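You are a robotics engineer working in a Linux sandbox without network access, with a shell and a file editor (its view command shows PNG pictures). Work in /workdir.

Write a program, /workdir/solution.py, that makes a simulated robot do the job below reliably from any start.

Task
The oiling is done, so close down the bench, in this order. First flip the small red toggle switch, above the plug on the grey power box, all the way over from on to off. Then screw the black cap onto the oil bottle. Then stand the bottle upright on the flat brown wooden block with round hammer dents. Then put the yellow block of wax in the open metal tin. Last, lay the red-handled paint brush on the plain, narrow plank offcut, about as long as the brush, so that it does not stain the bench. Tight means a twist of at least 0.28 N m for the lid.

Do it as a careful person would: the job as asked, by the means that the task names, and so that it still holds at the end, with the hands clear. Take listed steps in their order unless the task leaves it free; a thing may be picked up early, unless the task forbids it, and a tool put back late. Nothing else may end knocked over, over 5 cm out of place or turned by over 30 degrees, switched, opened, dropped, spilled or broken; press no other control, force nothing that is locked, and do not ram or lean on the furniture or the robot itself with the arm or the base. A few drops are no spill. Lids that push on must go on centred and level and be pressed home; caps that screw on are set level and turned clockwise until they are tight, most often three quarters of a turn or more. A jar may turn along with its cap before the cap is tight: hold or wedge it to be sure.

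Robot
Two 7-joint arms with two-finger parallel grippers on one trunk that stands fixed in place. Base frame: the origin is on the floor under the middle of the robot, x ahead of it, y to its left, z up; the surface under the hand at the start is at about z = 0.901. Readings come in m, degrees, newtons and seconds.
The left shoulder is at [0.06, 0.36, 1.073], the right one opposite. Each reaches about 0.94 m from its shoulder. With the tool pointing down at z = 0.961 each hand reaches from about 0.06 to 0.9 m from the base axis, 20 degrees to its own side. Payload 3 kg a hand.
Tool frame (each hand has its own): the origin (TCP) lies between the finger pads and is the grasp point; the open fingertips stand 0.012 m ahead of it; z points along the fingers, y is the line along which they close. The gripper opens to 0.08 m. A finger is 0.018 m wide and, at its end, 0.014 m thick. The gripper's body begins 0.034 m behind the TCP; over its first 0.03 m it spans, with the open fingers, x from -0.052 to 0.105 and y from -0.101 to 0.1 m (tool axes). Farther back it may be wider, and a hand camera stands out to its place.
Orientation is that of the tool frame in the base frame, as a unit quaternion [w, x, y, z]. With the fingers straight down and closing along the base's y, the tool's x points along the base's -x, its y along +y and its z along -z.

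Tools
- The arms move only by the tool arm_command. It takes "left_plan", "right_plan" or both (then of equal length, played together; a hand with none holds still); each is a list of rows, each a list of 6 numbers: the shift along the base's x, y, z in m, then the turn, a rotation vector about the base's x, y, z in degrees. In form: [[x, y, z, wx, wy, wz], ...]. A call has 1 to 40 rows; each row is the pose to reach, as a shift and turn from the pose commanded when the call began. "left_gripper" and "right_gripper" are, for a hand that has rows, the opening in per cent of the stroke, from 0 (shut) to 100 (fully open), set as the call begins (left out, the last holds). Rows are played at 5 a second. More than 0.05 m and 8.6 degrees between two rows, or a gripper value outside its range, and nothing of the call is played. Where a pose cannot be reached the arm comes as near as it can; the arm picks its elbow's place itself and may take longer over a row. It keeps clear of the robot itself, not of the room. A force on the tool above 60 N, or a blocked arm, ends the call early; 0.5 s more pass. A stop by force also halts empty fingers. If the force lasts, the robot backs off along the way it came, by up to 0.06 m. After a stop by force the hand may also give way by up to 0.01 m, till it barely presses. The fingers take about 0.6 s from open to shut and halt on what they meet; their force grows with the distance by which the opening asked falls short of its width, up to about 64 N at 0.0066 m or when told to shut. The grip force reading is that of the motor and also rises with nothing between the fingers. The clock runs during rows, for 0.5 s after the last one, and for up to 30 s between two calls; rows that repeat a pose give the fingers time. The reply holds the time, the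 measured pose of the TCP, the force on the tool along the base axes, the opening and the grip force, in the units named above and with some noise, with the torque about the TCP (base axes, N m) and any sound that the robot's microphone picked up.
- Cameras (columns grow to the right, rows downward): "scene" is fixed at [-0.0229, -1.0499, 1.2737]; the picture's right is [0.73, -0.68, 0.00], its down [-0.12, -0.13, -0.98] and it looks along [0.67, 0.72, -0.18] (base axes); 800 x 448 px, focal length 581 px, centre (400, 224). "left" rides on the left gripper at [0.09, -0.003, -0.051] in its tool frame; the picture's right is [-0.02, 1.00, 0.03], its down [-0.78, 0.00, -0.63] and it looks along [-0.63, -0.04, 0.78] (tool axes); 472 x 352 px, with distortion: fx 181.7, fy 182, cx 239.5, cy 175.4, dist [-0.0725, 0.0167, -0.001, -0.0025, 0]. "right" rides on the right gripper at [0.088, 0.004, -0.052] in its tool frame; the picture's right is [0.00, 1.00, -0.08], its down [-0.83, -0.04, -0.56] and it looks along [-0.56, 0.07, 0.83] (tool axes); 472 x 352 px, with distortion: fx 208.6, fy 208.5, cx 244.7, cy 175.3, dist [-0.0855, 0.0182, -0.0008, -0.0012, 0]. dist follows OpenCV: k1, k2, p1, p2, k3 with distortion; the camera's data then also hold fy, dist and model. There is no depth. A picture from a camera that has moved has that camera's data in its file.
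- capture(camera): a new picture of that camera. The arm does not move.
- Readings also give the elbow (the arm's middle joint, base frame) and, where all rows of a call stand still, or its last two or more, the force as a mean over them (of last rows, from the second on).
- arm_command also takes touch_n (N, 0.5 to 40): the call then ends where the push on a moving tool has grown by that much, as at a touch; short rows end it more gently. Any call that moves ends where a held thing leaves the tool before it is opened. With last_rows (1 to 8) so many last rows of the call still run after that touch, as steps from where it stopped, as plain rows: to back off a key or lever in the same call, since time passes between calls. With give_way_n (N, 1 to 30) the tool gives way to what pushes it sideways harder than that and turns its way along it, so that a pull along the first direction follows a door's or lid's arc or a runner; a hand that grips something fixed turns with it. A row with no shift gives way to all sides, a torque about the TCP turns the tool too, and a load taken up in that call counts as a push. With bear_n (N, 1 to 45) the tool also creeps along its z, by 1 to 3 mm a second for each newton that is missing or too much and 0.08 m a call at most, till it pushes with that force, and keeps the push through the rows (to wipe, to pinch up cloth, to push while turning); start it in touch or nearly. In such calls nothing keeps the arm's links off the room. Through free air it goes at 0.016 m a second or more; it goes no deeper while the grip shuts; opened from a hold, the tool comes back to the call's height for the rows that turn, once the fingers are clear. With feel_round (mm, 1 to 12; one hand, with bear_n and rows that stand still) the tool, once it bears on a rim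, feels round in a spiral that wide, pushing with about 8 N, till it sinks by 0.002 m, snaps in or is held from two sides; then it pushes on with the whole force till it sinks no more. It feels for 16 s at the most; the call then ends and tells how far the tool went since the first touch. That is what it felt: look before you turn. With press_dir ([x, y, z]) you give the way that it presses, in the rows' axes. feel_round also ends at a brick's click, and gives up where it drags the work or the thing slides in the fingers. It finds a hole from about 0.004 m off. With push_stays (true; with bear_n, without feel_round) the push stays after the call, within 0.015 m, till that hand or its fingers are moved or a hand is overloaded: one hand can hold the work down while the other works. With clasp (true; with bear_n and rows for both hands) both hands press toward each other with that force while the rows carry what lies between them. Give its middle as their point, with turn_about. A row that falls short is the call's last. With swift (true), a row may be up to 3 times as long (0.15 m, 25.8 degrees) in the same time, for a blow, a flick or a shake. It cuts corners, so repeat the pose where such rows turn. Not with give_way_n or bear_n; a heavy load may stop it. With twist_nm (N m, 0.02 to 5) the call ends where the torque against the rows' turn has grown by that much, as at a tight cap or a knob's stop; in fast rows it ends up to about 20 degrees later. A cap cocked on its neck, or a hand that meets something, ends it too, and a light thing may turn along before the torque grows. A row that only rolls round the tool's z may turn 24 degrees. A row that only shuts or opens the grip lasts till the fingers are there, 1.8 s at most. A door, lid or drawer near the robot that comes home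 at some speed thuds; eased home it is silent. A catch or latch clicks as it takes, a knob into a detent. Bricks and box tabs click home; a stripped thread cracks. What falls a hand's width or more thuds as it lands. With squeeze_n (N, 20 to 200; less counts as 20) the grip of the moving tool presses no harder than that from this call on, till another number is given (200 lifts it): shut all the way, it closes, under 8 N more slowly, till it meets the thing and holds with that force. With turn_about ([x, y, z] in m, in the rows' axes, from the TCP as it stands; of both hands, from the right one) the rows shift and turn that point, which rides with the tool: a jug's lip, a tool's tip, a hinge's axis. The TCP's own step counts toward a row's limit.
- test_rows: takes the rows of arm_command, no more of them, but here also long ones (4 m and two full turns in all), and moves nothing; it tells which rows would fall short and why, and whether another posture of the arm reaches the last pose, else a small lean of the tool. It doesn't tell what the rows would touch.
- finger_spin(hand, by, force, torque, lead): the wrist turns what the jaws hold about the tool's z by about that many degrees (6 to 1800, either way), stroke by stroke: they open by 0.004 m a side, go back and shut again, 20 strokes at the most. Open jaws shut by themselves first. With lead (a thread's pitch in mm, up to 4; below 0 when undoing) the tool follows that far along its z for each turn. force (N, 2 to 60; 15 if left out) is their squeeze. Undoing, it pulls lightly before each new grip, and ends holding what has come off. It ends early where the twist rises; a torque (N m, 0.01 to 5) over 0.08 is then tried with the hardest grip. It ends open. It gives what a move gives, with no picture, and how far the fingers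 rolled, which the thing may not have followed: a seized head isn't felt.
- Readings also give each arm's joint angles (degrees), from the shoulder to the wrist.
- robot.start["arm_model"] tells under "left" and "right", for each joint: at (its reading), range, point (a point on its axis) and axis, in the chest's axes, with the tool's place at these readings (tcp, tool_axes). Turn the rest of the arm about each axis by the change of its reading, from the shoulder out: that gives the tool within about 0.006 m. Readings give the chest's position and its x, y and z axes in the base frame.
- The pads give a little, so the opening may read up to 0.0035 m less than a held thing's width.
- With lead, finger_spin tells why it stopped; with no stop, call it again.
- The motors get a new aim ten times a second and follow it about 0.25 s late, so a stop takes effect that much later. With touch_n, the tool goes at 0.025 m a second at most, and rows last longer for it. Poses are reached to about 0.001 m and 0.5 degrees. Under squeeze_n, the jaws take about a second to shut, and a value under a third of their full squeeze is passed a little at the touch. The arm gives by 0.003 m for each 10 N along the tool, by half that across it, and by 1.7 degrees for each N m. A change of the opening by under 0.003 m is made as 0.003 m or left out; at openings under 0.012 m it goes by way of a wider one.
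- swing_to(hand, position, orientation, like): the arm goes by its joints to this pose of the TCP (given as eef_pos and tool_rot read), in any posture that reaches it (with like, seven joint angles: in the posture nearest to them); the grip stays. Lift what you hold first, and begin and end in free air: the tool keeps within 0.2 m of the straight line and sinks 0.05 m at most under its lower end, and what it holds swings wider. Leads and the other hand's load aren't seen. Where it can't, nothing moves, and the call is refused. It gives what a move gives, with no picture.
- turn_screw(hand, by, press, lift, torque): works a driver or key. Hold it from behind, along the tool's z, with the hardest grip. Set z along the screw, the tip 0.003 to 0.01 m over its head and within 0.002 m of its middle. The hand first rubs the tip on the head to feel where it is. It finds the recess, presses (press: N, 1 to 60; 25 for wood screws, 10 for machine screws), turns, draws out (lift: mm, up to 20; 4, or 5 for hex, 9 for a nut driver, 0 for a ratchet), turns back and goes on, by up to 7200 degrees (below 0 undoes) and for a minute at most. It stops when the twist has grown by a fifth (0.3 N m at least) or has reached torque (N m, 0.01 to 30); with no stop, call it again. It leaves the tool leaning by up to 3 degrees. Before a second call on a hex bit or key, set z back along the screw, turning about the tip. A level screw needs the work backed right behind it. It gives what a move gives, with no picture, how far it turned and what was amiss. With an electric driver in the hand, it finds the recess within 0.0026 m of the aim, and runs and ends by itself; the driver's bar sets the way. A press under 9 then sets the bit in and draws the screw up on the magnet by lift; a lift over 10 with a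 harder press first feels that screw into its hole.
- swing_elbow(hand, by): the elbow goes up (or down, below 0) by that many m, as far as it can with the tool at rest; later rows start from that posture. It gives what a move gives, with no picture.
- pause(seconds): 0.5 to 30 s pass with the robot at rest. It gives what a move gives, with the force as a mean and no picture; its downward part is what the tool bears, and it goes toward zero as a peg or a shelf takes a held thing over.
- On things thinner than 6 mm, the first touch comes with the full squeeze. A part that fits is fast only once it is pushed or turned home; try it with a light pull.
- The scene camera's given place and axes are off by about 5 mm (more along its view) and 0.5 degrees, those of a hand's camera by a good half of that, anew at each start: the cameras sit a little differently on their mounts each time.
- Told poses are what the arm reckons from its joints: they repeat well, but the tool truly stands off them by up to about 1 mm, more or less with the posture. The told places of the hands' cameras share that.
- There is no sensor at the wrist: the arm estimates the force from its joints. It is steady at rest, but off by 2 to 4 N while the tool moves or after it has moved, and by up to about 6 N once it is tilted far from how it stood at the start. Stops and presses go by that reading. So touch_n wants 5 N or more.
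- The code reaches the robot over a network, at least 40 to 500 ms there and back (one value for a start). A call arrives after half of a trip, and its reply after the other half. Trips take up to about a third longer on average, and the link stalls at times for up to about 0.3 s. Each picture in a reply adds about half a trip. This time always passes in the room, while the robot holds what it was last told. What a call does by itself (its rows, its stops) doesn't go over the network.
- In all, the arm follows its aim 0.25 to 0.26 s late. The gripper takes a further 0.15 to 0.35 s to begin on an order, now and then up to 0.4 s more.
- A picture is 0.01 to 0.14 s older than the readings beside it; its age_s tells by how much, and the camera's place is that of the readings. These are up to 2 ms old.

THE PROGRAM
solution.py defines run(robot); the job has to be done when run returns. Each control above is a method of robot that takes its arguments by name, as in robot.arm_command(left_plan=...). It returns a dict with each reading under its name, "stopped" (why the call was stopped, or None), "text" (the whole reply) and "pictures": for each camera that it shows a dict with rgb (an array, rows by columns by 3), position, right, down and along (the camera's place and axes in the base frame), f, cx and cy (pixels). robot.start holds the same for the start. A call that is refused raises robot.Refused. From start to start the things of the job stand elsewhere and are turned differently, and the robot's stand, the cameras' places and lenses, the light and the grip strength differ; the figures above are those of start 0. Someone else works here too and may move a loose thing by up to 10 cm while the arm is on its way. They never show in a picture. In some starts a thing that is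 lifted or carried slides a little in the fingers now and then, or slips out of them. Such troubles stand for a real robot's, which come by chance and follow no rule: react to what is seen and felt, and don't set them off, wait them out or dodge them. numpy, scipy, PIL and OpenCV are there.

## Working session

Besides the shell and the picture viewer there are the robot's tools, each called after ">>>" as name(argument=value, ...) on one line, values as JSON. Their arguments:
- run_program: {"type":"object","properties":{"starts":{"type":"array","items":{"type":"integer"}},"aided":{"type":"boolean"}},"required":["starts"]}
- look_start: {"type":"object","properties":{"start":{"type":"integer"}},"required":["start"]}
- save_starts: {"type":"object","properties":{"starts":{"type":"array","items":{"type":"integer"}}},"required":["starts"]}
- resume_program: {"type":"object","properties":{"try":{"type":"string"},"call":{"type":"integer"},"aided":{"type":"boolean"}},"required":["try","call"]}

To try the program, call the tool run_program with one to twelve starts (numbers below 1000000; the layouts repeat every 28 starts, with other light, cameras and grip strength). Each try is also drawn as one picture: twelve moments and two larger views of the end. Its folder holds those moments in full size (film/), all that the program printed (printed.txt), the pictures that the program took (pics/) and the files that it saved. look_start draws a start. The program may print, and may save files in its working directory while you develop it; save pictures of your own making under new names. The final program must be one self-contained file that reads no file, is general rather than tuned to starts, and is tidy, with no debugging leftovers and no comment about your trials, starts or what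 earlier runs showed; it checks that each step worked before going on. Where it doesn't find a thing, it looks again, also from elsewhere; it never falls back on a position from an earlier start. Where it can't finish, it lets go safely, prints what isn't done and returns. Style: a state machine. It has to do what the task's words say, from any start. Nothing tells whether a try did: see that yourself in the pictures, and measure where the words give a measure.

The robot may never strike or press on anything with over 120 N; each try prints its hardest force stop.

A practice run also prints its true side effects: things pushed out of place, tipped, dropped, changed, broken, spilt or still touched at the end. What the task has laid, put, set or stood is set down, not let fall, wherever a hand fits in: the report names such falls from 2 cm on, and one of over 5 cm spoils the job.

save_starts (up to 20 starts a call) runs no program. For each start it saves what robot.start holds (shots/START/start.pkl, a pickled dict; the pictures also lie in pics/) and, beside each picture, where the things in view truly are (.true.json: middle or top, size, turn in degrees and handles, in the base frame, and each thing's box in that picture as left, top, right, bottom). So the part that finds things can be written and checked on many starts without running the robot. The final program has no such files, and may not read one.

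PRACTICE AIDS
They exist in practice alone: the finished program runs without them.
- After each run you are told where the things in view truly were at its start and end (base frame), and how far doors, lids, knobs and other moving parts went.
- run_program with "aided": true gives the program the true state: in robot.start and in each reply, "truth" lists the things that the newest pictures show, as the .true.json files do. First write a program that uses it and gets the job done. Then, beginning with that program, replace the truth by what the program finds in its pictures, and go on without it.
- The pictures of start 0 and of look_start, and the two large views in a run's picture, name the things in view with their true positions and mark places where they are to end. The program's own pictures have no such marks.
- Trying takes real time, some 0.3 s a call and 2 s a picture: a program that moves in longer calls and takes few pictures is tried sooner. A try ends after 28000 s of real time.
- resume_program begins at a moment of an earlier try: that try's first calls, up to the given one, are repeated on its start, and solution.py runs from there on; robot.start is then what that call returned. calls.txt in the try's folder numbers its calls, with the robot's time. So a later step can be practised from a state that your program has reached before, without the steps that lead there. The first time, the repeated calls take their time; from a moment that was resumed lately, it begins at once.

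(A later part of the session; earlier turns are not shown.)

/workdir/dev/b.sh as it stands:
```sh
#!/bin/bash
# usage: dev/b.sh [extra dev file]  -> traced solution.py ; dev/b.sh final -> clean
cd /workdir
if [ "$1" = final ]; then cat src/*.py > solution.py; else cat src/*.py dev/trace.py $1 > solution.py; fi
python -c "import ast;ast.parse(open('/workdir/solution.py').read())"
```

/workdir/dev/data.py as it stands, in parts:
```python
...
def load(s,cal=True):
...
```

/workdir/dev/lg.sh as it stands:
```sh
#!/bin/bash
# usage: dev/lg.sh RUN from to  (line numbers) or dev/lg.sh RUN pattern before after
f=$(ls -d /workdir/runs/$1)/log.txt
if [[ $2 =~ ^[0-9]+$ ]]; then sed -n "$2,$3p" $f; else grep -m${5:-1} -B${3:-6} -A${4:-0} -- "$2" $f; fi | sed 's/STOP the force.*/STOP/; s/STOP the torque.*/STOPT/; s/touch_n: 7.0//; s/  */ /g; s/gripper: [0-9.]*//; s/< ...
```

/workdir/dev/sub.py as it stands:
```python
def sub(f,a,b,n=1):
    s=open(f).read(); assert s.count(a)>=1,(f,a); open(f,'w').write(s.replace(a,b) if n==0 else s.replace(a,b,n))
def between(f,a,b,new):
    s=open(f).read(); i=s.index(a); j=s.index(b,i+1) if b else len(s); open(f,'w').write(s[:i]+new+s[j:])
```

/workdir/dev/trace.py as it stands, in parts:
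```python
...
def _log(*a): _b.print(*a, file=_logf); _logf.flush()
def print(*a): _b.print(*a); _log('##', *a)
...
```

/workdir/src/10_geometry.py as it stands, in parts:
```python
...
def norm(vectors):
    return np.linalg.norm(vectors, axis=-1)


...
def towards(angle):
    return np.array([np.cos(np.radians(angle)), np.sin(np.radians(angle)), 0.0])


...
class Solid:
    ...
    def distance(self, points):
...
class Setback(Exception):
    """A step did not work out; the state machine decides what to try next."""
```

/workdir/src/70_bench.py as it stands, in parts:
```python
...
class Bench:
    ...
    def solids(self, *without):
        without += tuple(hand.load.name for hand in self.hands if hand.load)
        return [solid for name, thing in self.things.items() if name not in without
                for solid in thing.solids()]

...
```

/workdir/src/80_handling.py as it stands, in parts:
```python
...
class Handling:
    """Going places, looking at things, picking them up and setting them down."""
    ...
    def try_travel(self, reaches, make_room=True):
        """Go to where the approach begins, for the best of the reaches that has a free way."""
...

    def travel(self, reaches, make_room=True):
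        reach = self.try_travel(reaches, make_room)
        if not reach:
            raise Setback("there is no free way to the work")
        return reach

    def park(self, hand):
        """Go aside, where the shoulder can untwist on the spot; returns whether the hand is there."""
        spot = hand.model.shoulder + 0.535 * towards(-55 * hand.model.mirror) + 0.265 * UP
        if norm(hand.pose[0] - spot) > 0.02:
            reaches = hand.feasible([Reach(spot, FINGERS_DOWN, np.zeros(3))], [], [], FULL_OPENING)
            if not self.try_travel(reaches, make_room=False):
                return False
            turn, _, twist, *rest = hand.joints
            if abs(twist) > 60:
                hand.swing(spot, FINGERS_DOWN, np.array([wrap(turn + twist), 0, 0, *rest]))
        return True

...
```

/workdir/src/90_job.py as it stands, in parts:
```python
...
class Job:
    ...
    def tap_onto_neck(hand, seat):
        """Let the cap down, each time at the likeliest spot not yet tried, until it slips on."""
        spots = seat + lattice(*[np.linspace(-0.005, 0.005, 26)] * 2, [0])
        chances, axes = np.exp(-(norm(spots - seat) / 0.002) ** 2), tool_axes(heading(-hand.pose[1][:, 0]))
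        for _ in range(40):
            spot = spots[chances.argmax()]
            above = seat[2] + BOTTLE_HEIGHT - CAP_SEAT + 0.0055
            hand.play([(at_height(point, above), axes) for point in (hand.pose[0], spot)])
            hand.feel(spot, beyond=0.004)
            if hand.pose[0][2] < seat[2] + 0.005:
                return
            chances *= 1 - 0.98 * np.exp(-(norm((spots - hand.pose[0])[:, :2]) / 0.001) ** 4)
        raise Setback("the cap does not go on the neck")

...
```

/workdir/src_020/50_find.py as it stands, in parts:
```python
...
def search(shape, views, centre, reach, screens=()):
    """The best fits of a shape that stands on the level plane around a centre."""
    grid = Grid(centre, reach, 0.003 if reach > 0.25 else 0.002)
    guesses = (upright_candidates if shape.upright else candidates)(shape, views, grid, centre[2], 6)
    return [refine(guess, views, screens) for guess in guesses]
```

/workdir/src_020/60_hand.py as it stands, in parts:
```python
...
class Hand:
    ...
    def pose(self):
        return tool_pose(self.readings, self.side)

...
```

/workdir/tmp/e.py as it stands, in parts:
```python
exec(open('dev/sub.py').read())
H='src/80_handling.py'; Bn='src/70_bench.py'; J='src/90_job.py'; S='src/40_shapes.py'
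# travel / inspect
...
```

```bash
cd /workdir; dev/lg.sh 024_start10 'not caught' 28 0 | grep -v 'snap\|regrip' | cut -c1-130; echo; dev/lg.sh 024_start12 'sight_neck' 7 14 | grep -v 'snap\|r tap\|l tap' | cut -c1-150; python - <<'E'
import pickle
P=pickle.load(open('runs/024_start12/pics.pkl','rb')); last=None
for i,p in enumerate(P[:60]):
    t=p['truth'].get('lid'); b=p['truth'].get('linseed oil bottle')
    if t and (t['centre'],t.get('tilt'))!=last: last=(t['centre'],t.get('tilt')); print(i,last,b['centre'],p['tag'][:30])
E
echo; dev/lg.sh 024_start2 'no free way' 4 0 2 | cut -c1-150; grep -h END runs/024_start15/log.txt runs/021_start3/log.txt;  grep -h 'grip<seize' runs/024_start15/log.txt runs/021_start3/log.txt | grep 'n: 30' | cut -c1-80
```

```text
84 t139 r tap_onto_neck<seat_cap n2 p661.8,-211.1,1089.9 o30.4 F0,-1,-1 Mz-0.32 q 
85 t141 r feel<tap_onto_neck<seat_cap n8 p662.3,-211.4,1085.0 o30.4 F-0,-2,1 Mz-0.05 q STOP
86 t142 r tap_onto_neck<seat_cap n2 p661.2,-212.7,1089.9 o30.4 F-1,-2,-0 Mz-0.09 q 
87 t143 r feel<tap_onto_neck<seat_cap n8 p662.3,-212.3,1084.8 o30.4 F-1,-1,0 Mz-0.10 q STOP
88 t144 r tap_onto_neck<seat_cap n2 p662.8,-210.6,1089.7 o30.4 F-1,-2,-0 Mz-0.11 q 
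89 t146 r feel<tap_onto_neck<seat_cap n7 p662.9,-210.3,1084.7 o30.4 F-1,-2,0 Mz-0.09 q STOP
90 t147 r tap_onto_neck<seat_cap n2 p663.8,-212.7,1090.4 o30.4 F-1,-1,0 Mz-0.35 q 
91 t149 r feel<tap_onto_neck<seat_cap n7 p663.2,-213.4,1075.3 o30.4 F-1,-2,1 Mz0.05 q STOP
92 t150 r grip<seat_cap n1 p663.2,-213.4,1075.3 o30.4 F-1,-2,1 Mz0.05 q squeeze_n: 200,  
93 t154 r stroke<seat_cap n16 p663.2,-213.5,1074.6 o30.4 F1,-3,0 Mz-0.09 q 
97 t162 r stroke<seat_cap n16 p663.2,-213.2,1075.5 o31.3 F-1,-2,5 Mz-0.04 q 
101 t171 r stroke<seat_cap n16 p662.9,-213.4,1075.5 o31.3 F-1,-2,3 Mz-0.14 q 
105 t180 r stroke<seat_cap n16 p663.6,-212.8,1075.5 o31.5 F-2,-1,6 Mz-0.12 q 
109 t187 r move<shift<lift_by_cap n4 p663.4,-213.1,1127.5 o30.8 F-1,-1,-1 Mz-0.05 q 
 refine lift_by_cap [ 660.2 -213.1 901. ] yaw0 s0.50
## SEAT_CAP: the cap's thread has not caught

## upside down False 1
64 t101 r go n8 p641.3,-314.3,1109.0 o30.4 F2,1,2 Mz0.13 q-15,5,21,107,-2,68,66 
 grasp [-0.3 0.1 14.7] [-0.1 -0.2 -0. ] held [ 641.4 -314.5 1094.3] yaw-60 s0.30 true [ 642. -316. 1099.] yaw18.0
 locate bottle True [ 643. -311.3 896.5] yaw0 s0.28 true [ 643. -313. 977.] yaw119.0
66 t102 r go n1 p642.9,-311.0,1109.7 o30.4 F2,0,0 Mz0.05 q-15,6,21,106,-3,69,67 
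67 t105 r turn<sight_neck<seat_cap n9 p643.3,-310.6,1109.6 o30.4 F1,-0,3 Mz0.25 q 
 locate bottle True [ 642.8 -313.9 896.5] yaw0 s0.45 true [ 643. -313. 977.] yaw119.0
 refine sight_neck [ 643.3 -310.3 1094.1] yaw110 s0.20
70 t107 r feel<tap_onto_neck<seat_cap n8 p643.4,-313.3,1079.1 o30.4 F0,0,1 Mz0.22 q STOP
72 t110 r feel<tap_onto_neck<seat_cap n8 p642.1,-312.4,1079.2 o30.4 F-0,1,2 Mz-0.05 q STOP
74 t112 r feel<tap_onto_neck<seat_cap n7 p643.4,-311.9,1079.0 o30.4 F1,1,1 Mz0.17 q STOP
76 t114 r feel<tap_onto_neck<seat_cap n8 p643.1,-314.2,1079.0 o30.4 F1,1,-0 Mz0.17 q STOP
78 t116 r feel<tap_onto_neck<seat_cap n8 p641.4,-313.4,1079.3 o30.4 F1,1,2 Mz0.14 q STOP
0 ([0.541, -0.282, 0.901], 0) [0.643, -0.313, 0.977] survey
15 ([0.541, -0.282, 0.971], 0) [0.643, -0.313, 0.977] snap<cap_is_upside_down<_upd<s
16 ([0.555, -0.272, 0.901], 0) [0.643, -0.313, 0.977] survey
29 ([0.555, -0.271, 0.972], 1) [0.643, -0.313, 0.977] snap<cap_is_upside_down<_upd<s
30 ([0.642, -0.316, 1.099], 0) [0.643, -0.313, 0.977] snap<inspect<home_in<carry<sea
31 ([0.643, -0.309, 1.1], 0) [0.643, -0.313, 0.977] snap<sight_neck<seat_cap
32 ([0.556, -0.272, 0.901], 0) [0.643, -0.313, 0.977] survey
45 ([0.556, -0.271, 0.97], 0) [0.643, -0.313, 0.977] snap<cap_is_upside_down<_upd<s
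46 ([0.643, -0.317, 1.1], 0) [0.643, -0.313, 0.977] snap<inspect<home_in<carry<sea
47 ([0.643, -0.31, 1.1], 0) [0.643, -0.313, 0.977] snap<sight_neck<seat_cap
48 ([0.643, -0.315, 1.113], 1) [0.644, -0.315, 1.033] snap<lift_by_cap<seat_cap
49 ([0.706, -0.084, 1.114], 1) [0.707, -0.084, 1.034] snap<inspect<home_in<carry<set
50 ([0.707, -0.08, 1.08], 0) [0.707, -0.08, 1.001] snap<inspect<deliver<stand_bot

204 t399 r go n8 p665.6,176.6,981.2 o52.1 F-0,-0,-2 Mz-0.25 q-107,-66,119,56,46,69,30  
205 t401 r go n0 p665.7,176.2,981.2 o52.1 F-1,-0,-0 Mz-0.31 q-120,-53,152,59,13,61,41 by: 0.3 
206 snap#65 r seize<pick_up<deliver<lay_brush
 locate brush True [748. 172. 893.9] yaw-2 s0.36 true [743. 170. 903.] yaw-2.0
## LAY_BRUSH: there is no free way to the work
--
228 t439 r go n8 p665.3,175.4,980.0 o52.1 F-2,-0,1 Mz-0.10 q-103,-78,96,55,70,78,25  
229 t442 r go n0 p665.4,175.4,980.4 o52.1 F-2,-1,0 Mz-0.09 q-119,-54,149,59,15,61,40 by: 0.3 
230 snap#78 r seize<pick_up<deliver<lay_brush
 locate brush True [746.3 172.3 893.9] yaw-3 s0.32 true [743. 170. 903.] yaw-2.0
## LAY_BRUSH: there is no free way to the work
END [('beeswax block', 59, [0.906, 0.974]), ('open tin', 0, [0.902, 0.964]), ('lid', 0, [1.083, 1.099]), ('linseed oil bottle', 0, [0.928, 1.096])]
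END [('beeswax block', 90, [0.906, 0.982]), ('open tin', 0, [0.902, 0.964]), ('lid', 0, [1.084, 1.1]), ('linseed oil bottle', 0, [0.928, 1.096])]
113 t200 r grip<seize<pick_up n1 p689.9,-98.3,929.4 o39.5 F2,1,-1 Mz0.13 q squee
141 t250 r grip<seize<pick_up n1 p711.0,-54.0,924.1 o39.5 F-1,0,-1 Mz0.08 q sque
117 t212 r grip<seize<pick_up n1 p490.8,-386.6,923.4 o39.4 F1,1,1 Mz-0.01 q sque
145 t264 r grip<seize<pick_up n1 p603.0,-380.6,939.8 o23.4 F-0,-2,3 Mz0.07 q squ
```

```bash
cd /workdir && grep 'feel<tap' runs/024_start12/log.txt | sed 's/.* p\([-0-9.,]*\) o.*/\1/' | tr '\n' ' '; echo; grep -n 'stroke' runs/024_start10/log.txt | head -9 | cut -c1-120; python - <<'E'
import pickle
for r,ii in (('024_start12',[31,32,40,46]),('024_start10',range(30,36))):
    P=pickle.load(open('runs/'+r+'/pics.pkl','rb'))
    for i in ii:
        p=P[i]; t=p['truth'].get('lid'); b=p['truth'].get('linseed oil bottle'); print(i,t['centre'],t['tilt'],t['yaw'],b['centre'],b['yaw'],p['tag'][:20],p['readings']['right_eef_pos'])
E
for f in runs/01[89]*/log.txt runs/02*/log.txt; do awk '/sight_neck<seat_cap n/{if(n)printf "%d ",n; n=0} /feel<tap/{n++} END{printf "%d ",n}' $f; done; grep -h 'HEARD' runs/02*/log.txt | sed 's/^[0-9]* t[0-9]* . \([a-z_<]*\).*HEARD/\1/' | sort | uniq -c
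```

```text
643.4,-313.3,1079.1 642.1,-312.4,1079.2 643.4,-311.9,1079.0 643.1,-314.2,1079.0 641.4,-313.4,1079.3 644.8,-312.9,1079.1 642.5,-310.9,1079.1 642.0,-315.1,1079.1 644.8,-313.7,1078.8 640.5,-311.9,1078.9 644.8,-311.6,1079.1 644.4,-314.7,1078.9 643.6,-310.5,1079.1 642.5,-313.7,1078.9 640.9,-311.0,1079.0 640.9,-314.2,1079.3 643.8,-315.7,1079.0 639.8,-313.1,1079.0 642.2,-311.4,1078.9 645.4,-312.2,1079.0 642.1,-310.3,1079.0 642.9,-315.3,1079.0 645.7,-313.7,1079.0 643.9,-312.9,1078.7 641.1,-312.6,1078.8 641.0,-315.7,1079.0 644.7,-309.8,1078.9 645.6,-315.5,1078.9 639.5,-314.7,1079.0 642.7,-315.9,1078.8 642.6,-313.1,1078.9 642.4,-309.2,1078.6 645.7,-310.8,1078.9 642.3,-314.2,1078.7 639.9,-311.5,1078.9 643.9,-311.1,1078.9 645.8,-312.9,1078.9 642.0,-309.7,1078.8 639.7,-310.1,1078.7 643.7,-309.5,1078.6 643.1,-312.3,1080.0 641.9,-313.2,1079.8 641.7,-311.3,1079.8 643.2,-314.2,1070.2 
79:93 t154 r stroke<seat_cap n16 p663.2,-213.5,1074.6 o30.4 F1,-3,0 Mz-0.09 q   
80:94 t155 r grip<regrip<stroke n1 p662.7,-213.0,1074.7 o43.5 F0,-2,0 Mz-0.09 q gripper: 55.0  
81:95 t157 r turn<regrip<stroke n5 p663.5,-213.1,1075.4 o43.5 F-1,-0,2 Mz-0.05 q   
82:96 t159 r grip<regrip<stroke n1 p663.6,-212.9,1075.4 o31.5 F-1,-0,3 Mz-0.09 q squeeze_n: 200, gripper: 0.0  
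83:97 t162 r stroke<seat_cap n16 p663.2,-213.2,1075.5 o31.3 F-1,-2,5 Mz-0.04 q   
84:98 t164 r grip<regrip<stroke n1 p663.2,-213.4,1075.5 o44.4 F-1,-2,1 Mz-0.07 q gripper: 55.0  
85:99 t166 r turn<regrip<stroke n5 p662.7,-213.2,1075.4 o44.4 F-0,-1,3 Mz-0.05 q   
86:100 t168 r grip<regrip<stroke n1 p662.8,-213.3,1075.5 o31.3 F-1,-1,2 Mz-0.16 q squeeze_n: 200, gripper: 0.0  
87:101 t171 r stroke<seat_cap n16 p662.9,-213.4,1075.5 o31.3 F-1,-2,3 Mz-0.14 q   
31 [0.643, -0.309, 1.1] 0 -172.0 [0.643, -0.313, 0.977] 119.0 snap<sight_neck<seat [0.6433, -0.3106, 1.1096]
32 [0.556, -0.272, 0.901] 0 18.0 [0.643, -0.313, 0.977] 119.0 survey [0.3674, -0.7988, 1.3386]
40 [0.556, -0.272, 0.901] 0 18.0 [0.643, -0.313, 0.977] 119.0 survey [0.4995, -0.5399, 1.2498]
46 [0.643, -0.317, 1.1] 0 18.0 [0.643, -0.313, 0.977] 119.0 snap<inspect<home_in [0.6422, -0.3144, 1.1106]
30 [0.488, -0.058, 0.944] 0 -31.0 [0.662, -0.212, 0.985] 117.0 snap<inspect<home_in [0.488, -0.0564, 1.0221]
31 [0.489, -0.058, 1.014] 0 -31.0 [0.662, -0.212, 0.985] 117.0 snap<cap_is_upside_d [0.4873, -0.0569, 1.0215]
32 [0.663, -0.213, 1.107] 0 -26.0 [0.662, -0.212, 0.985] 117.0 snap<inspect<home_in [0.6617, -0.2121, 1.115]
33 [0.659, -0.211, 1.107] 0 165.0 [0.662, -0.212, 0.985] 117.0 snap<sight_neck<seat [0.6611, -0.2116, 1.1153]
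34 [0.661, -0.213, 1.122] 0 170.0 [0.66, -0.214, 0.985] 116.0 snap<lift_by_cap<sea [0.6634, -0.2131, 1.1275]
35 [0.486, -0.057, 0.944] 0 166.0 [0.66, -0.214, 0.985] 116.0 survey [0.3668, -0.7987, 1.3378]
9 1 2 10 1 4 8 1 3 4 9 1 1 2 1 1 1 1 2 5 5 4 1 5 4 7 1 1 17 4 1 3 4 2 1 6 1 4 6 5 40 2 1 3 4 7 0 3 1 3 5 8 10 40 4 3 2 1 2 2       1 _dropping<go<try_travel thud
      8 _dropping<move<shift click
      6 grip<_dropping<go thud
      6 grip<go<travel thud
      1 grip<let_go<put_back thud, thud
     25 move<shift<switch_off click
```

```bash
cd /workdir && cat > dev/taps.py <<'E'
import pickle,glob,re,sys,numpy as np
from scipy.spatial.transform import Rotation as R
D=[];near=[]
for d in sorted(sum((glob.glob('runs/'+p) for p in sys.argv[1:]),[])):
    P=pickle.load(open(d+'/pics.pkl','rb')); loc=[]; taps=[]
    for l in open(d+'/log.txt'):
        m=re.match(r'\s+locate bottle True \[([^\]]+)\]',l)
        if m: loc.append(np.array(m[1].split(),float))
        m=re.search(r'snap#(\d+) . sight_neck',l)
        if m: p=P[int(m[1])]; A=R.from_quat(p['readings'][p['cam']+'_tool_rot'],scalar_first=True).as_matrix(); taps=[]
        if 'feel<tap' in l: taps.append(np.array(re.search(r' p([-0-9.,]+) o',l)[1].split(','),float))
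        if 'stroke' in l and taps:
            e=taps[-1]-(loc[-1]+loc[-2])/2; e[2]=0; D.append((e@A)[:2])
            if len(taps)>1: near.append(min(np.linalg.norm((t-taps[-1])[:2]) for t in taps[:-1]))
            taps=[]
D=np.array(D); print(len(D),D.mean(0).round(2),D.std(0).round(2),np.abs(D).max(0).round(1)); print(np.sort(near).round(1))
E
python dev/taps.py '01[5-9]*' '02*'
python - <<'E'
import numpy as np
g=np.random.default_rng(0); S=np.stack(np.meshgrid(*[np.linspace(-5,5,26)]*2),-1).reshape(-1,2); n=lambda v:np.linalg.norm(v,axis=-1)
for r in (0.5,0.7,0.9):
  for pw,k,w,p in ((2,.98,1,4),(2,.98,.7,4),(2,.95,.8,2),(2,.9,1,2),(1.7,.95,.8,2),(2,.98,.7,2)):
    T=[]
    for _ in range(600):
        h=g.normal(size=2)*(np.array([1.0,.7]) if g.random()<.9 else 1.7); c=np.exp(-(n(S)/pw)**2)
        for t in range(1,81):
            q=S[c.argmax()]+g.normal(size=2)*.3
            if n(q-h)<r: break
            c*=1-k*np.exp(-(n(S-q)/w)**p)
        T.append(t)
    T=np.array(T); print(r,(pw,k,w,p),'mean %.1f  >40 %.3f >60 %.3f'%(T.mean(),(T>40).mean(),(T>60).mean()))
E
```

```text
76 [-0.74 -0.17] [1.12 0.76] [3.5 2. ]
[0.3 0.5 0.8 0.9 0.9 1.  1.  1.  1.  1.  1.1 1.2 1.2 1.2 1.2 1.2 1.2 1.3
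 1.3 1.3 1.4 1.4 1.4 1.4 1.5 1.5 1.5 1.5 1.6 1.6 1.6 1.6 1.6 1.6 1.6 1.6
 1.6 1.7 1.7 1.7 1.9 1.9 1.9 1.9 1.9 2.  2.  2.  2.  2.2 2.2]
0.5 (2, 0.98, 1, 4) mean 27.1  >40 0.275 >60 0.210
0.5 (2, 0.98, 0.7, 4) mean 16.6  >40 0.123 >60 0.067
0.5 (2, 0.95, 0.8, 2) mean 20.5  >40 0.177 >60 0.120
0.5 (2, 0.9, 1, 2) mean 25.4  >40 0.253 >60 0.153
0.5 (1.7, 0.95, 0.8, 2) mean 16.1  >40 0.113 >60 0.063
0.5 (2, 0.98, 0.7, 2) mean 16.5  >40 0.127 >60 0.072
0.7 (2, 0.98, 1, 4) mean 8.9  >40 0.042 >60 0.013
0.7 (2, 0.98, 0.7, 4) mean 7.3  >40 0.020 >60 0.007
0.7 (2, 0.95, 0.8, 2) mean 6.9  >40 0.015 >60 0.005
0.7 (2, 0.9, 1, 2) mean 8.0  >40 0.020 >60 0.007
0.7 (1.7, 0.95, 0.8, 2) mean 6.9  >40 0.018 >60 0.010
0.7 (2, 0.98, 0.7, 2) mean 6.7  >40 0.023 >60 0.013
0.9 (2, 0.98, 1, 4) mean 4.0  >40 0.008 >60 0.000
0.9 (2, 0.98, 0.7, 4) mean 5.8  >40 0.018 >60 0.008
0.9 (2, 0.95, 0.8, 2) mean 4.7  >40 0.010 >60 0.007
0.9 (2, 0.9, 1, 2) mean 4.3  >40 0.005 >60 0.003
0.9 (1.7, 0.95, 0.8, 2) mean 4.7  >40 0.010 >60 0.003
0.9 (2, 0.98, 0.7, 2) mean 5.2  >40 0.018 >60 0.012
```

```bash
cd /workdir && dev/lg.sh 024_start2 'brush slipped' 9 50 | grep ' go\|swing\|##\|locate' | sed 's/ F[-0-9,]* Mz[-0-9.]*//' | cut -c1-120
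```

```text
178 t357 l go n15 p716.3,162.9,981.2 o36.5 q16,30,3,88,-12,65,22  
 locate brush True [755.6 161.7 893.9] yaw-2 s0.31 true [754. 159. 903.] yaw-3.0
180 t358 l go n1 p717.0,162.6,981.2 o36.5 q16,31,3,88,-12,65,22  
## LAY_BRUSH: the brush slipped out of the fingers
185 t372 l go<park<clear_hands n21 p366.3,798.3,1337.9 o80.2 q-18,1,-38,78,0,101,-56  
203 t396 l go<park<travel n12 p367.0,798.1,1338.0 o80.2 q-17,1,-38,78,1,102,-56  
204 t399 r go n8 p665.6,176.6,981.2 o52.1 q-107,-66,119,56,46,69,30  
205 t401 r go n0 p665.7,176.2,981.2 o52.1 q-120,-53,152,59,13,61,41 by: 0.3 
 locate brush True [748. 172. 893.9] yaw-2 s0.36 true [743. 170. 903.] yaw-2.0
## LAY_BRUSH: there is no free way to the work
207 t408 r go<park<clear_hands n27 p366.0,-797.8,1338.5 o80.2 q-120,44,112,74,-45,116,-26  
208 t409 r go<park<clear_hands n0 p366.5,-798.0,1337.8 o80.2 q-134,16,94,77,-16,104,-44 by: 0.3 
209 t413 r swing<park<clear_hands n0 p366.9,-798.0,1338.2 o80.2 q-70,1,15,77,-0,102,-55 
227 t437 l go<park<travel n12 p366.3,798.0,1337.5 o80.2 q-16,1,-39,78,1,102,-56  
228 t439 r go n8 p665.3,175.4,980.0 o52.1 q-103,-78,96,55,70,78,25  
229 t442 r go n0 p665.4,175.4,980.4 o52.1 q-119,-54,149,59,15,61,40 by: 0.3 
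 locate brush True [746.3 172.3 893.9] yaw-3 s0.32 true [743. 170. 903.] yaw-2.0
## LAY_BRUSH: there is no free way to the work
231 t448 r go<park<clear_hands n27 p366.8,-798.2,1337.5 o80.2 q-121,43,112,74,-45,116,-26  
232 t450 r go<park<clear_hands n0 p366.6,-798.5,1337.9 o80.2 q-134,16,94,77,-16,104,-44 by: 0.3 
233 t453 r swing<park<clear_hands n0 p367.1,-797.9,1337.8 o80.2 q-61,1,6,78,-0,102,-55 
251 t477 l go<park<travel n12 p366.4,798.1,1338.5 o80.2 q-16,2,-40,77,1,102,-56  
252 t479 r go n8 p665.3,176.0,979.6 o52.1 q-104,-73,105,56,61,74,26  
253 t482 r go n0 p665.9,175.4,979.9 o52.1 q-125,-51,160,60,6,60,44 by: 0.3 
 locate brush True [746.3 171.8 893.9] yaw-2 s0.36 true [743. 170. 903.] yaw-2.0
255 t483 r go n1 p668.2,174.9,979.8 o52.1 q-125,-52,160,59,6,60,43  
256 t484 r go n0 p668.2,174.9,979.9 o52.1 q-125,-52,160,59,6,60,43 by: 0.3 
## DROP brush [0.747 0.171 0.947]
## LAY_BRUSH: the brush slipped out of the fingers
262 t500 r go<park<clear_hands n28 p366.0,-798.0,1337.6 o79.8 q-119,46,114,74,-48,118,-25  
263 t502 r go<park<clear_hands n0 p367.2,-798.0,1337.7 o79.8 q-135,14,92,77,-14,103,-46 by: 0.3 
264 t506 r swing<park<clear_hands n0 p367.2,-798.5,1338.1 o79.8 q-67,1,12,77,-0,102,-55 
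282 t529 l go<park<travel n12 p365.9,797.8,1337.9 o80.2 q-16,1,-40,78,1,102,-56  
283 t532 r go n8 p700.9,127.8,981.4 o43.7 q-116,-72,107,50,75,85,26  
```

```bash
cd /workdir && python - <<'E'
exec(open('dev/sub.py').read())
H='src/80_handling.py'; J='src/90_job.py'
between(H,'    def travel(self, reaches','    def park(','''    def travel(self, reaches):
        """The same, but an empty hand with no way from where it is sets out afresh."""
        reach = self.try_travel(reaches)
        if not reach and reaches and not reaches[0].hand.load and self.park(reaches[0].hand):
            reach = self.try_travel(reaches)
        if not reach:
            raise Setback("there is no free way to the work")
        return reach

''')
sub(J,'1 - 0.98 * np.exp(-(norm((spots - hand.pose[0])[:, :2]) / 0.001) ** 4)','1 - 0.95 * np.exp(-(norm((spots - hand.pose[0])[:, :2]) / 0.0008) ** 2)')
sub(J,'for _ in range(40):','for _ in range(50):')
E
cat > dev/x_move.py <<'E'

# dev: after the first survey every loose thing is believed to be 3 to 10 cm from where it is, one at a time
_done = set(); _g = []
def _shove(bench, n):
    if n in _done: return
    _done.add(n)
    if not _g: _g.append(np.random.default_rng(int(np.asarray(bench.robot.start['pictures']['left']['rgb']).sum())))
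    t = bench.things[n]
    for _ in range(200):
        w = _g[0].uniform(0.03, 0.1) * towards(_g[0].uniform(0, 360))
        if min(s.distance(t.outline + w).min() for s in bench.solids(n)) > 0.012:
            t.position = t.position + w; _log('## SHOVE', n, np.round(w * 1e3)); return
_pu, _ca = Handling.pick_up, Handling.carry
def _w(self, e): _shove(self.bench, e.thing); return _pu(self, e)
Handling.pick_up = _w
def _w(self, e): _shove(self.bench, e.goal); return _ca(self, e)
Handling.carry = _w
E
dev/b.sh dev/x_move.py
```

```text
(no output)
```

>>> run_program(starts=[16,17,18,19,20,22], aided=true)

```text
start 16: the program ran to its end; ended at 302 s after 193 calls; force stops 0; side effects: none; picture: runs/025_start16/film.png
truly, at the start (base frame, m): power switch middle [0.83, -0.575, 1.098], turned to 24.9 degrees (shut -25.0, open 25.0); linseed oil bottle middle [0.615, -0.173, 0.976], turned -176.0 degrees; striking block middle [0.744, 0.02, 0.905], turned 169.0 degrees; beeswax block middle [0.706, -0.257, 0.904], turned 106.0 degrees; open tin middle [0.922, -0.32, 0.923], turned -61.0 degrees; paint brush middle [0.653, -0.438, 0.9], turned -52.0 degrees; wood offcut middle [0.531, 0.04, 0.909], turned -128.0 degrees
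truly, at the end (base frame, m): power switch middle [0.83, -0.575, 1.085], turned to -25.0 degrees (shut -25.0, open 25.0); linseed oil bottle middle [0.745, 0.02, 1.003], turned -177.0 degrees; striking block middle [0.744, 0.02, 0.905], turned 169.0 degrees; beeswax block middle [0.926, -0.319, 0.928], turned 1.0 degrees; open tin middle [0.923, -0.32, 0.923], turned -61.0 degrees; paint brush middle [0.532, 0.042, 0.935], turned -130.0 degrees; wood offcut middle [0.531, 0.041, 0.909], turned -128.0 degrees
truly, parts that move: power switch turns from -25 (shut) to 25 (open) degrees: 24.9 at the start, -25 to 24.9 on the way, -25 at the end; vice jaw slides from -70 (shut) to 49 (open) mm: -0 at the start, -0 to -0 on the way, -0 at the end; vice handle turns from 0 (shut) to 360 (open) degrees: -0 at the start, -0 to -0 on the way, -0 at the end; square lock nut turns from 0 (shut) to 180 (open) degrees: 180 at the start, 180 to 180 on the way, 180 at the end; second timber screw slides from 0 (shut) to 35 (open) mm: 0 at the start, 0 to 0 on the way, 0 at the end; bolt drawer slides from 0 (shut) to 330 (open) mm: 0 at the start, 0 to 0 on the way, 0 at the end
All done.

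start 17: the program ran to its end; ended at 319 s after 174 calls; force stops 0; side effects: none; picture: runs/025_start17/film.png
truly, at the start (base frame, m): power switch middle [0.787, -0.638, 1.106], turned to 24.9 degrees (shut -25.0, open 25.0); linseed oil bottle middle [0.625, -0.286, 0.984], turned -52.0 degrees; striking block middle [0.658, -0.089, 0.912], turned 47.0 degrees; beeswax block middle [0.532, -0.228, 0.912], turned -131.0 degrees; open tin middle [0.822, -0.351, 0.931], turned 130.0 degrees; paint brush middle [0.603, -0.513, 0.908], turned -47.0 degrees; wood offcut middle [0.389, -0.123, 0.916], turned 97.0 degrees
truly, at the end (base frame, m): power switch middle [0.787, -0.638, 1.094], turned to -25.0 degrees (shut -25.0, open 25.0); linseed oil bottle middle [0.664, -0.093, 1.008], turned -89.0 degrees; striking block middle [0.658, -0.089, 0.912], turned 47.0 degrees; beeswax block middle [0.822, -0.351, 0.933], turned 67.0 degrees; open tin middle [0.822, -0.351, 0.931], turned 130.0 degrees; paint brush middle [0.386, -0.123, 0.941], turned 96.0 degrees; wood offcut middle [0.389, -0.123, 0.916], turned 97.0 degrees
truly, parts that move: power switch turns from -25 (shut) to 25 (open) degrees: 24.9 at the start, -25 to 24.9 on the way, -25 at the end; vice jaw slides from -70 (shut) to 49 (open) mm: -0 at the start, -0 to -0 on the way, -0 at the end; square lock nut turns from 0 (shut) to 180 (open) degrees: 180 at the start, 180 to 180 on the way, 180 at the end; vice handle turns from 0 (shut) to 360 (open) degrees: -0 at the start, -0 to -0 on the way, -0 at the end; bolt drawer slides from 0 (shut) to 330 (open) mm: 0 at the start, 0 to 0 on the way, 0 at the end; second timber screw slides from 0 (shut) to 35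 (open) mm: 0 at the start, 0 to 0 on the way, 0 at the end
LAY_BRUSH: there is no free way to the work
All done.

start 18: the program ran to its end; ended at 369 s after 185 calls; force stops 0; side effects: none; picture: runs/025_start18/film.png
truly, at the start (base frame, m): power switch middle [0.774, -0.679, 1.1], turned to 24.9 degrees (shut -25.0, open 25.0); linseed oil bottle middle [0.545, -0.073, 0.978], turned 139.0 degrees; striking block middle [0.629, -0.159, 0.906], turned -46.0 degrees; beeswax block middle [0.535, -0.427, 0.906], turned -115.0 degrees; open tin middle [0.796, -0.379, 0.925], turned -19.0 degrees; paint brush middle [0.584, -0.572, 0.902], turned -45.0 degrees; wood offcut middle [0.384, -0.083, 0.912], turned -128.0 degrees; lid middle [0.422, -0.393, 0.902], turned -54.0 degrees
truly, at the end (base frame, m): power switch middle [0.774, -0.679, 1.088], turned to -25.0 degrees (shut -25.0, open 25.0); linseed oil bottle middle [0.63, -0.159, 1.001], turned 109.0 degrees; striking block middle [0.629, -0.159, 0.906], turned -46.0 degrees; beeswax block middle [0.8, -0.379, 0.927], turned 30.0 degrees; open tin middle [0.8, -0.379, 0.925], turned -19.0 degrees; paint brush middle [0.387, -0.081, 0.939], turned -128.0 degrees; wood offcut middle [0.381, -0.08, 0.912], turned -128.0 degrees
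truly, parts that move: power switch turns from -25 (shut) to 25 (open) degrees: 24.9 at the start, -25 to 24.9 on the way, -25 at the end; vice jaw slides from -70 (shut) to 49 (open) mm: -0 at the start, -0 to -0 on the way, -0 at the end; square lock nut turns from 0 (shut) to 180 (open) degrees: 180 at the start, 180 to 180 on the way, 180 at the end; vice handle turns from 0 (shut) to 360 (open) degrees: -0 at the start, -0 to -0 on the way, -0 at the end; second timber screw slides from 0 (shut) to 35 (open) mm: 0 at the start, 0 to 0 on the way, 0 at the end; first timber screw slides from 0 (shut) to 35 (open) mm: 0 at the start, 0 to 0 on the way, 0 at the end; bolt drawer slides from 0 (shut) to 330 (open) mm: 0 at the start, 0 to 0 on the way, 0 at the end
STOW_WAX: there is no free way to the work
All done.

start 19: the program ran to its end; ended at 290 s after 183 calls; force stops 0; side effects: none; picture: runs/025_start19/film.png
truly, at the start (base frame, m): power switch middle [0.744, -0.667, 1.111], turned to 24.9 degrees (shut -25.0, open 25.0); linseed oil bottle middle [0.548, -0.228, 0.988], turned 56.0 degrees; striking block middle [0.559, -0.018, 0.916], turned 158.0 degrees; beeswax block middle [0.603, -0.324, 0.916], turned 152.0 degrees; open tin middle [0.786, -0.38, 0.936], turned -36.0 degrees; paint brush middle [0.564, -0.538, 0.913], turned -47.0 degrees; wood offcut middle [0.303, -0.106, 0.921], turned 52.0 degrees
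truly, at the end (base frame, m): power switch middle [0.744, -0.667, 1.098], turned to -25.0 degrees (shut -25.0, open 25.0); linseed oil bottle middle [0.56, -0.018, 1.012], turned 27.0 degrees; striking block middle [0.559, -0.018, 0.916], turned 158.0 degrees; beeswax block middle [0.786, -0.387, 0.938], turned 83.0 degrees; open tin middle [0.786, -0.387, 0.936], turned -37.0 degrees; paint brush middle [0.301, -0.109, 0.945], turned -128.0 degrees; wood offcut middle [0.303, -0.106, 0.921], turned 52.0 degrees
truly, parts that move: power switch turns from -25 (shut) to 25 (open) degrees: 24.9 at the start, -25 to 24.9 on the way, -25 at the end; vice jaw slides from -70 (shut) to 49 (open) mm: -0 at the start, -0 to -0 on the way, -0 at the end; vice handle turns from 0 (shut) to 360 (open) degrees: -0 at the start, -0 to -0 on the way, -0 at the end; second timber screw slides from 0 (shut) to 35 (open) mm: 0 at the start, 0 to 0 on the way, 0 at the end; bolt drawer slides from 0 (shut) to 330 (open) mm: 0 at the start, 0 to 0 on the way, 0 at the end
LAY_BRUSH: there is no free way to the work
All done.

start 20: the program ran to its end; ended at 259 s after 152 calls; force stops 0; side effects: none; picture: runs/025_start20/film.png
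truly, at the start (base frame, m): power switch middle [0.791, -0.603, 1.114], turned to 24.9 degrees (shut -25.0, open 25.0); linseed oil bottle middle [0.642, -0.241, 0.992], turned 80.0 degrees; striking block middle [0.659, 0.028, 0.921], turned -49.0 degrees; beeswax block middle [0.464, -0.24, 0.92], turned -52.0 degrees; open tin middle [0.835, -0.316, 0.939], turned 49.0 degrees; paint brush middle [0.651, -0.533, 0.916], turned -43.0 degrees; wood offcut middle [0.377, -0.115, 0.926], turned -160.0 degrees; lid middle [0.541, -0.294, 0.916], turned -12.0 degrees; vice jaw middle [0.519, -0.54, 0.841], slid to -0.0 (shut -0.07, open 0.049)
truly, at the end (base frame, m): power switch middle [0.791, -0.603, 1.102], turned to -25.0 degrees (shut -25.0, open 25.0); linseed oil bottle middle [0.655, 0.022, 1.017], turned 50.0 degrees; striking block middle [0.659, 0.028, 0.921], turned -49.0 degrees; beeswax block middle [0.836, -0.315, 0.94], turned -5.0 degrees; open tin middle [0.836, -0.315, 0.939], turned 47.0 degrees; paint brush middle [0.379, -0.118, 0.953], turned -160.0 degrees; wood offcut middle [0.377, -0.115, 0.926], turned -160.0 degrees
truly, parts that move: power switch turns from -25 (shut) to 25 (open) degrees: 24.9 at the start, -25 to 24.9 on the way, -25 at the end; vice jaw slides from -70 (shut) to 49 (open) mm: -0 at the start, -0 to -0 on the way, -0 at the end; vice handle turns from 0 (shut) to 360 (open) degrees: -0 at the start, -0 to -0 on the way, -0 at the end; square lock nut turns from 0 (shut) to 180 (open) degrees: 180 at the start, 180 to 180 on the way, 180 at the end; second timber screw slides from 0 (shut) to 35 (open) mm: 0 at the start, 0 to 0 on the way, 0 at the end; first timber screw slides from 0 (shut) to 35 (open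) mm: 0 at the start, 0 to 0 on the way, 0 at the end
All done.

start 22: the program ran to its end; ended at 285 s after 167 calls; force stops 0; side effects: none; picture: runs/025_start22/film.png
truly, at the start (base frame, m): power switch middle [0.813, -0.656, 1.103], turned to 24.9 degrees (shut -25.0, open 25.0); linseed oil bottle middle [0.564, -0.255, 0.981], turned 175.0 degrees; striking block middle [0.655, -0.128, 0.909], turned -33.0 degrees; beeswax block middle [0.787, -0.342, 0.909], turned 44.0 degrees; open tin middle [0.914, -0.409, 0.928], turned -16.0 degrees; paint brush middle [0.625, -0.555, 0.905], turned -39.0 degrees; wood offcut middle [0.469, -0.043, 0.913], turned 83.0 degrees; lid middle [0.527, -0.433, 0.905], turned -19.0 degrees
truly, at the end (base frame, m): power switch middle [0.813, -0.656, 1.091], turned to -25.0 degrees (shut -25.0, open 25.0); linseed oil bottle middle [0.655, -0.13, 1.005], turned 130.0 degrees; striking block middle [0.655, -0.128, 0.909], turned -33.0 degrees; beeswax block middle [0.914, -0.408, 0.93], turned -147.0 degrees; open tin middle [0.914, -0.409, 0.928], turned -16.0 degrees; paint brush middle [0.467, -0.042, 0.938], turned 83.0 degrees; wood offcut middle [0.472, -0.043, 0.913], turned 83.0 degrees
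truly, parts that move: power switch turns from -25 (shut) to 25 (open) degrees: 24.9 at the start, -25 to 24.9 on the way, -25 at the end; vice jaw slides from -70 (shut) to 49 (open) mm: -0 at the start, -0 to -0 on the way, -0 at the end; square lock nut turns from 0 (shut) to 180 (open) degrees: 180 at the start, 180 to 180 on the way, 180 at the end; vice handle turns from 0 (shut) to 360 (open) degrees: -0 at the start, -0 to -0 on the way, -0 at the end; second timber screw slides from 0 (shut) to 35 (open) mm: 0 at the start, 0 to 0 on the way, 0 at the end; first timber screw slides from 0 (shut) to 35 (open) mm: 0 at the start, 0 to 0 on the way, 0 at the end; bolt drawer slides from 0 (shut) to 330 (open) mm: 0 at the start, 0 to 0 on the way, 0 at the end
All done.
```

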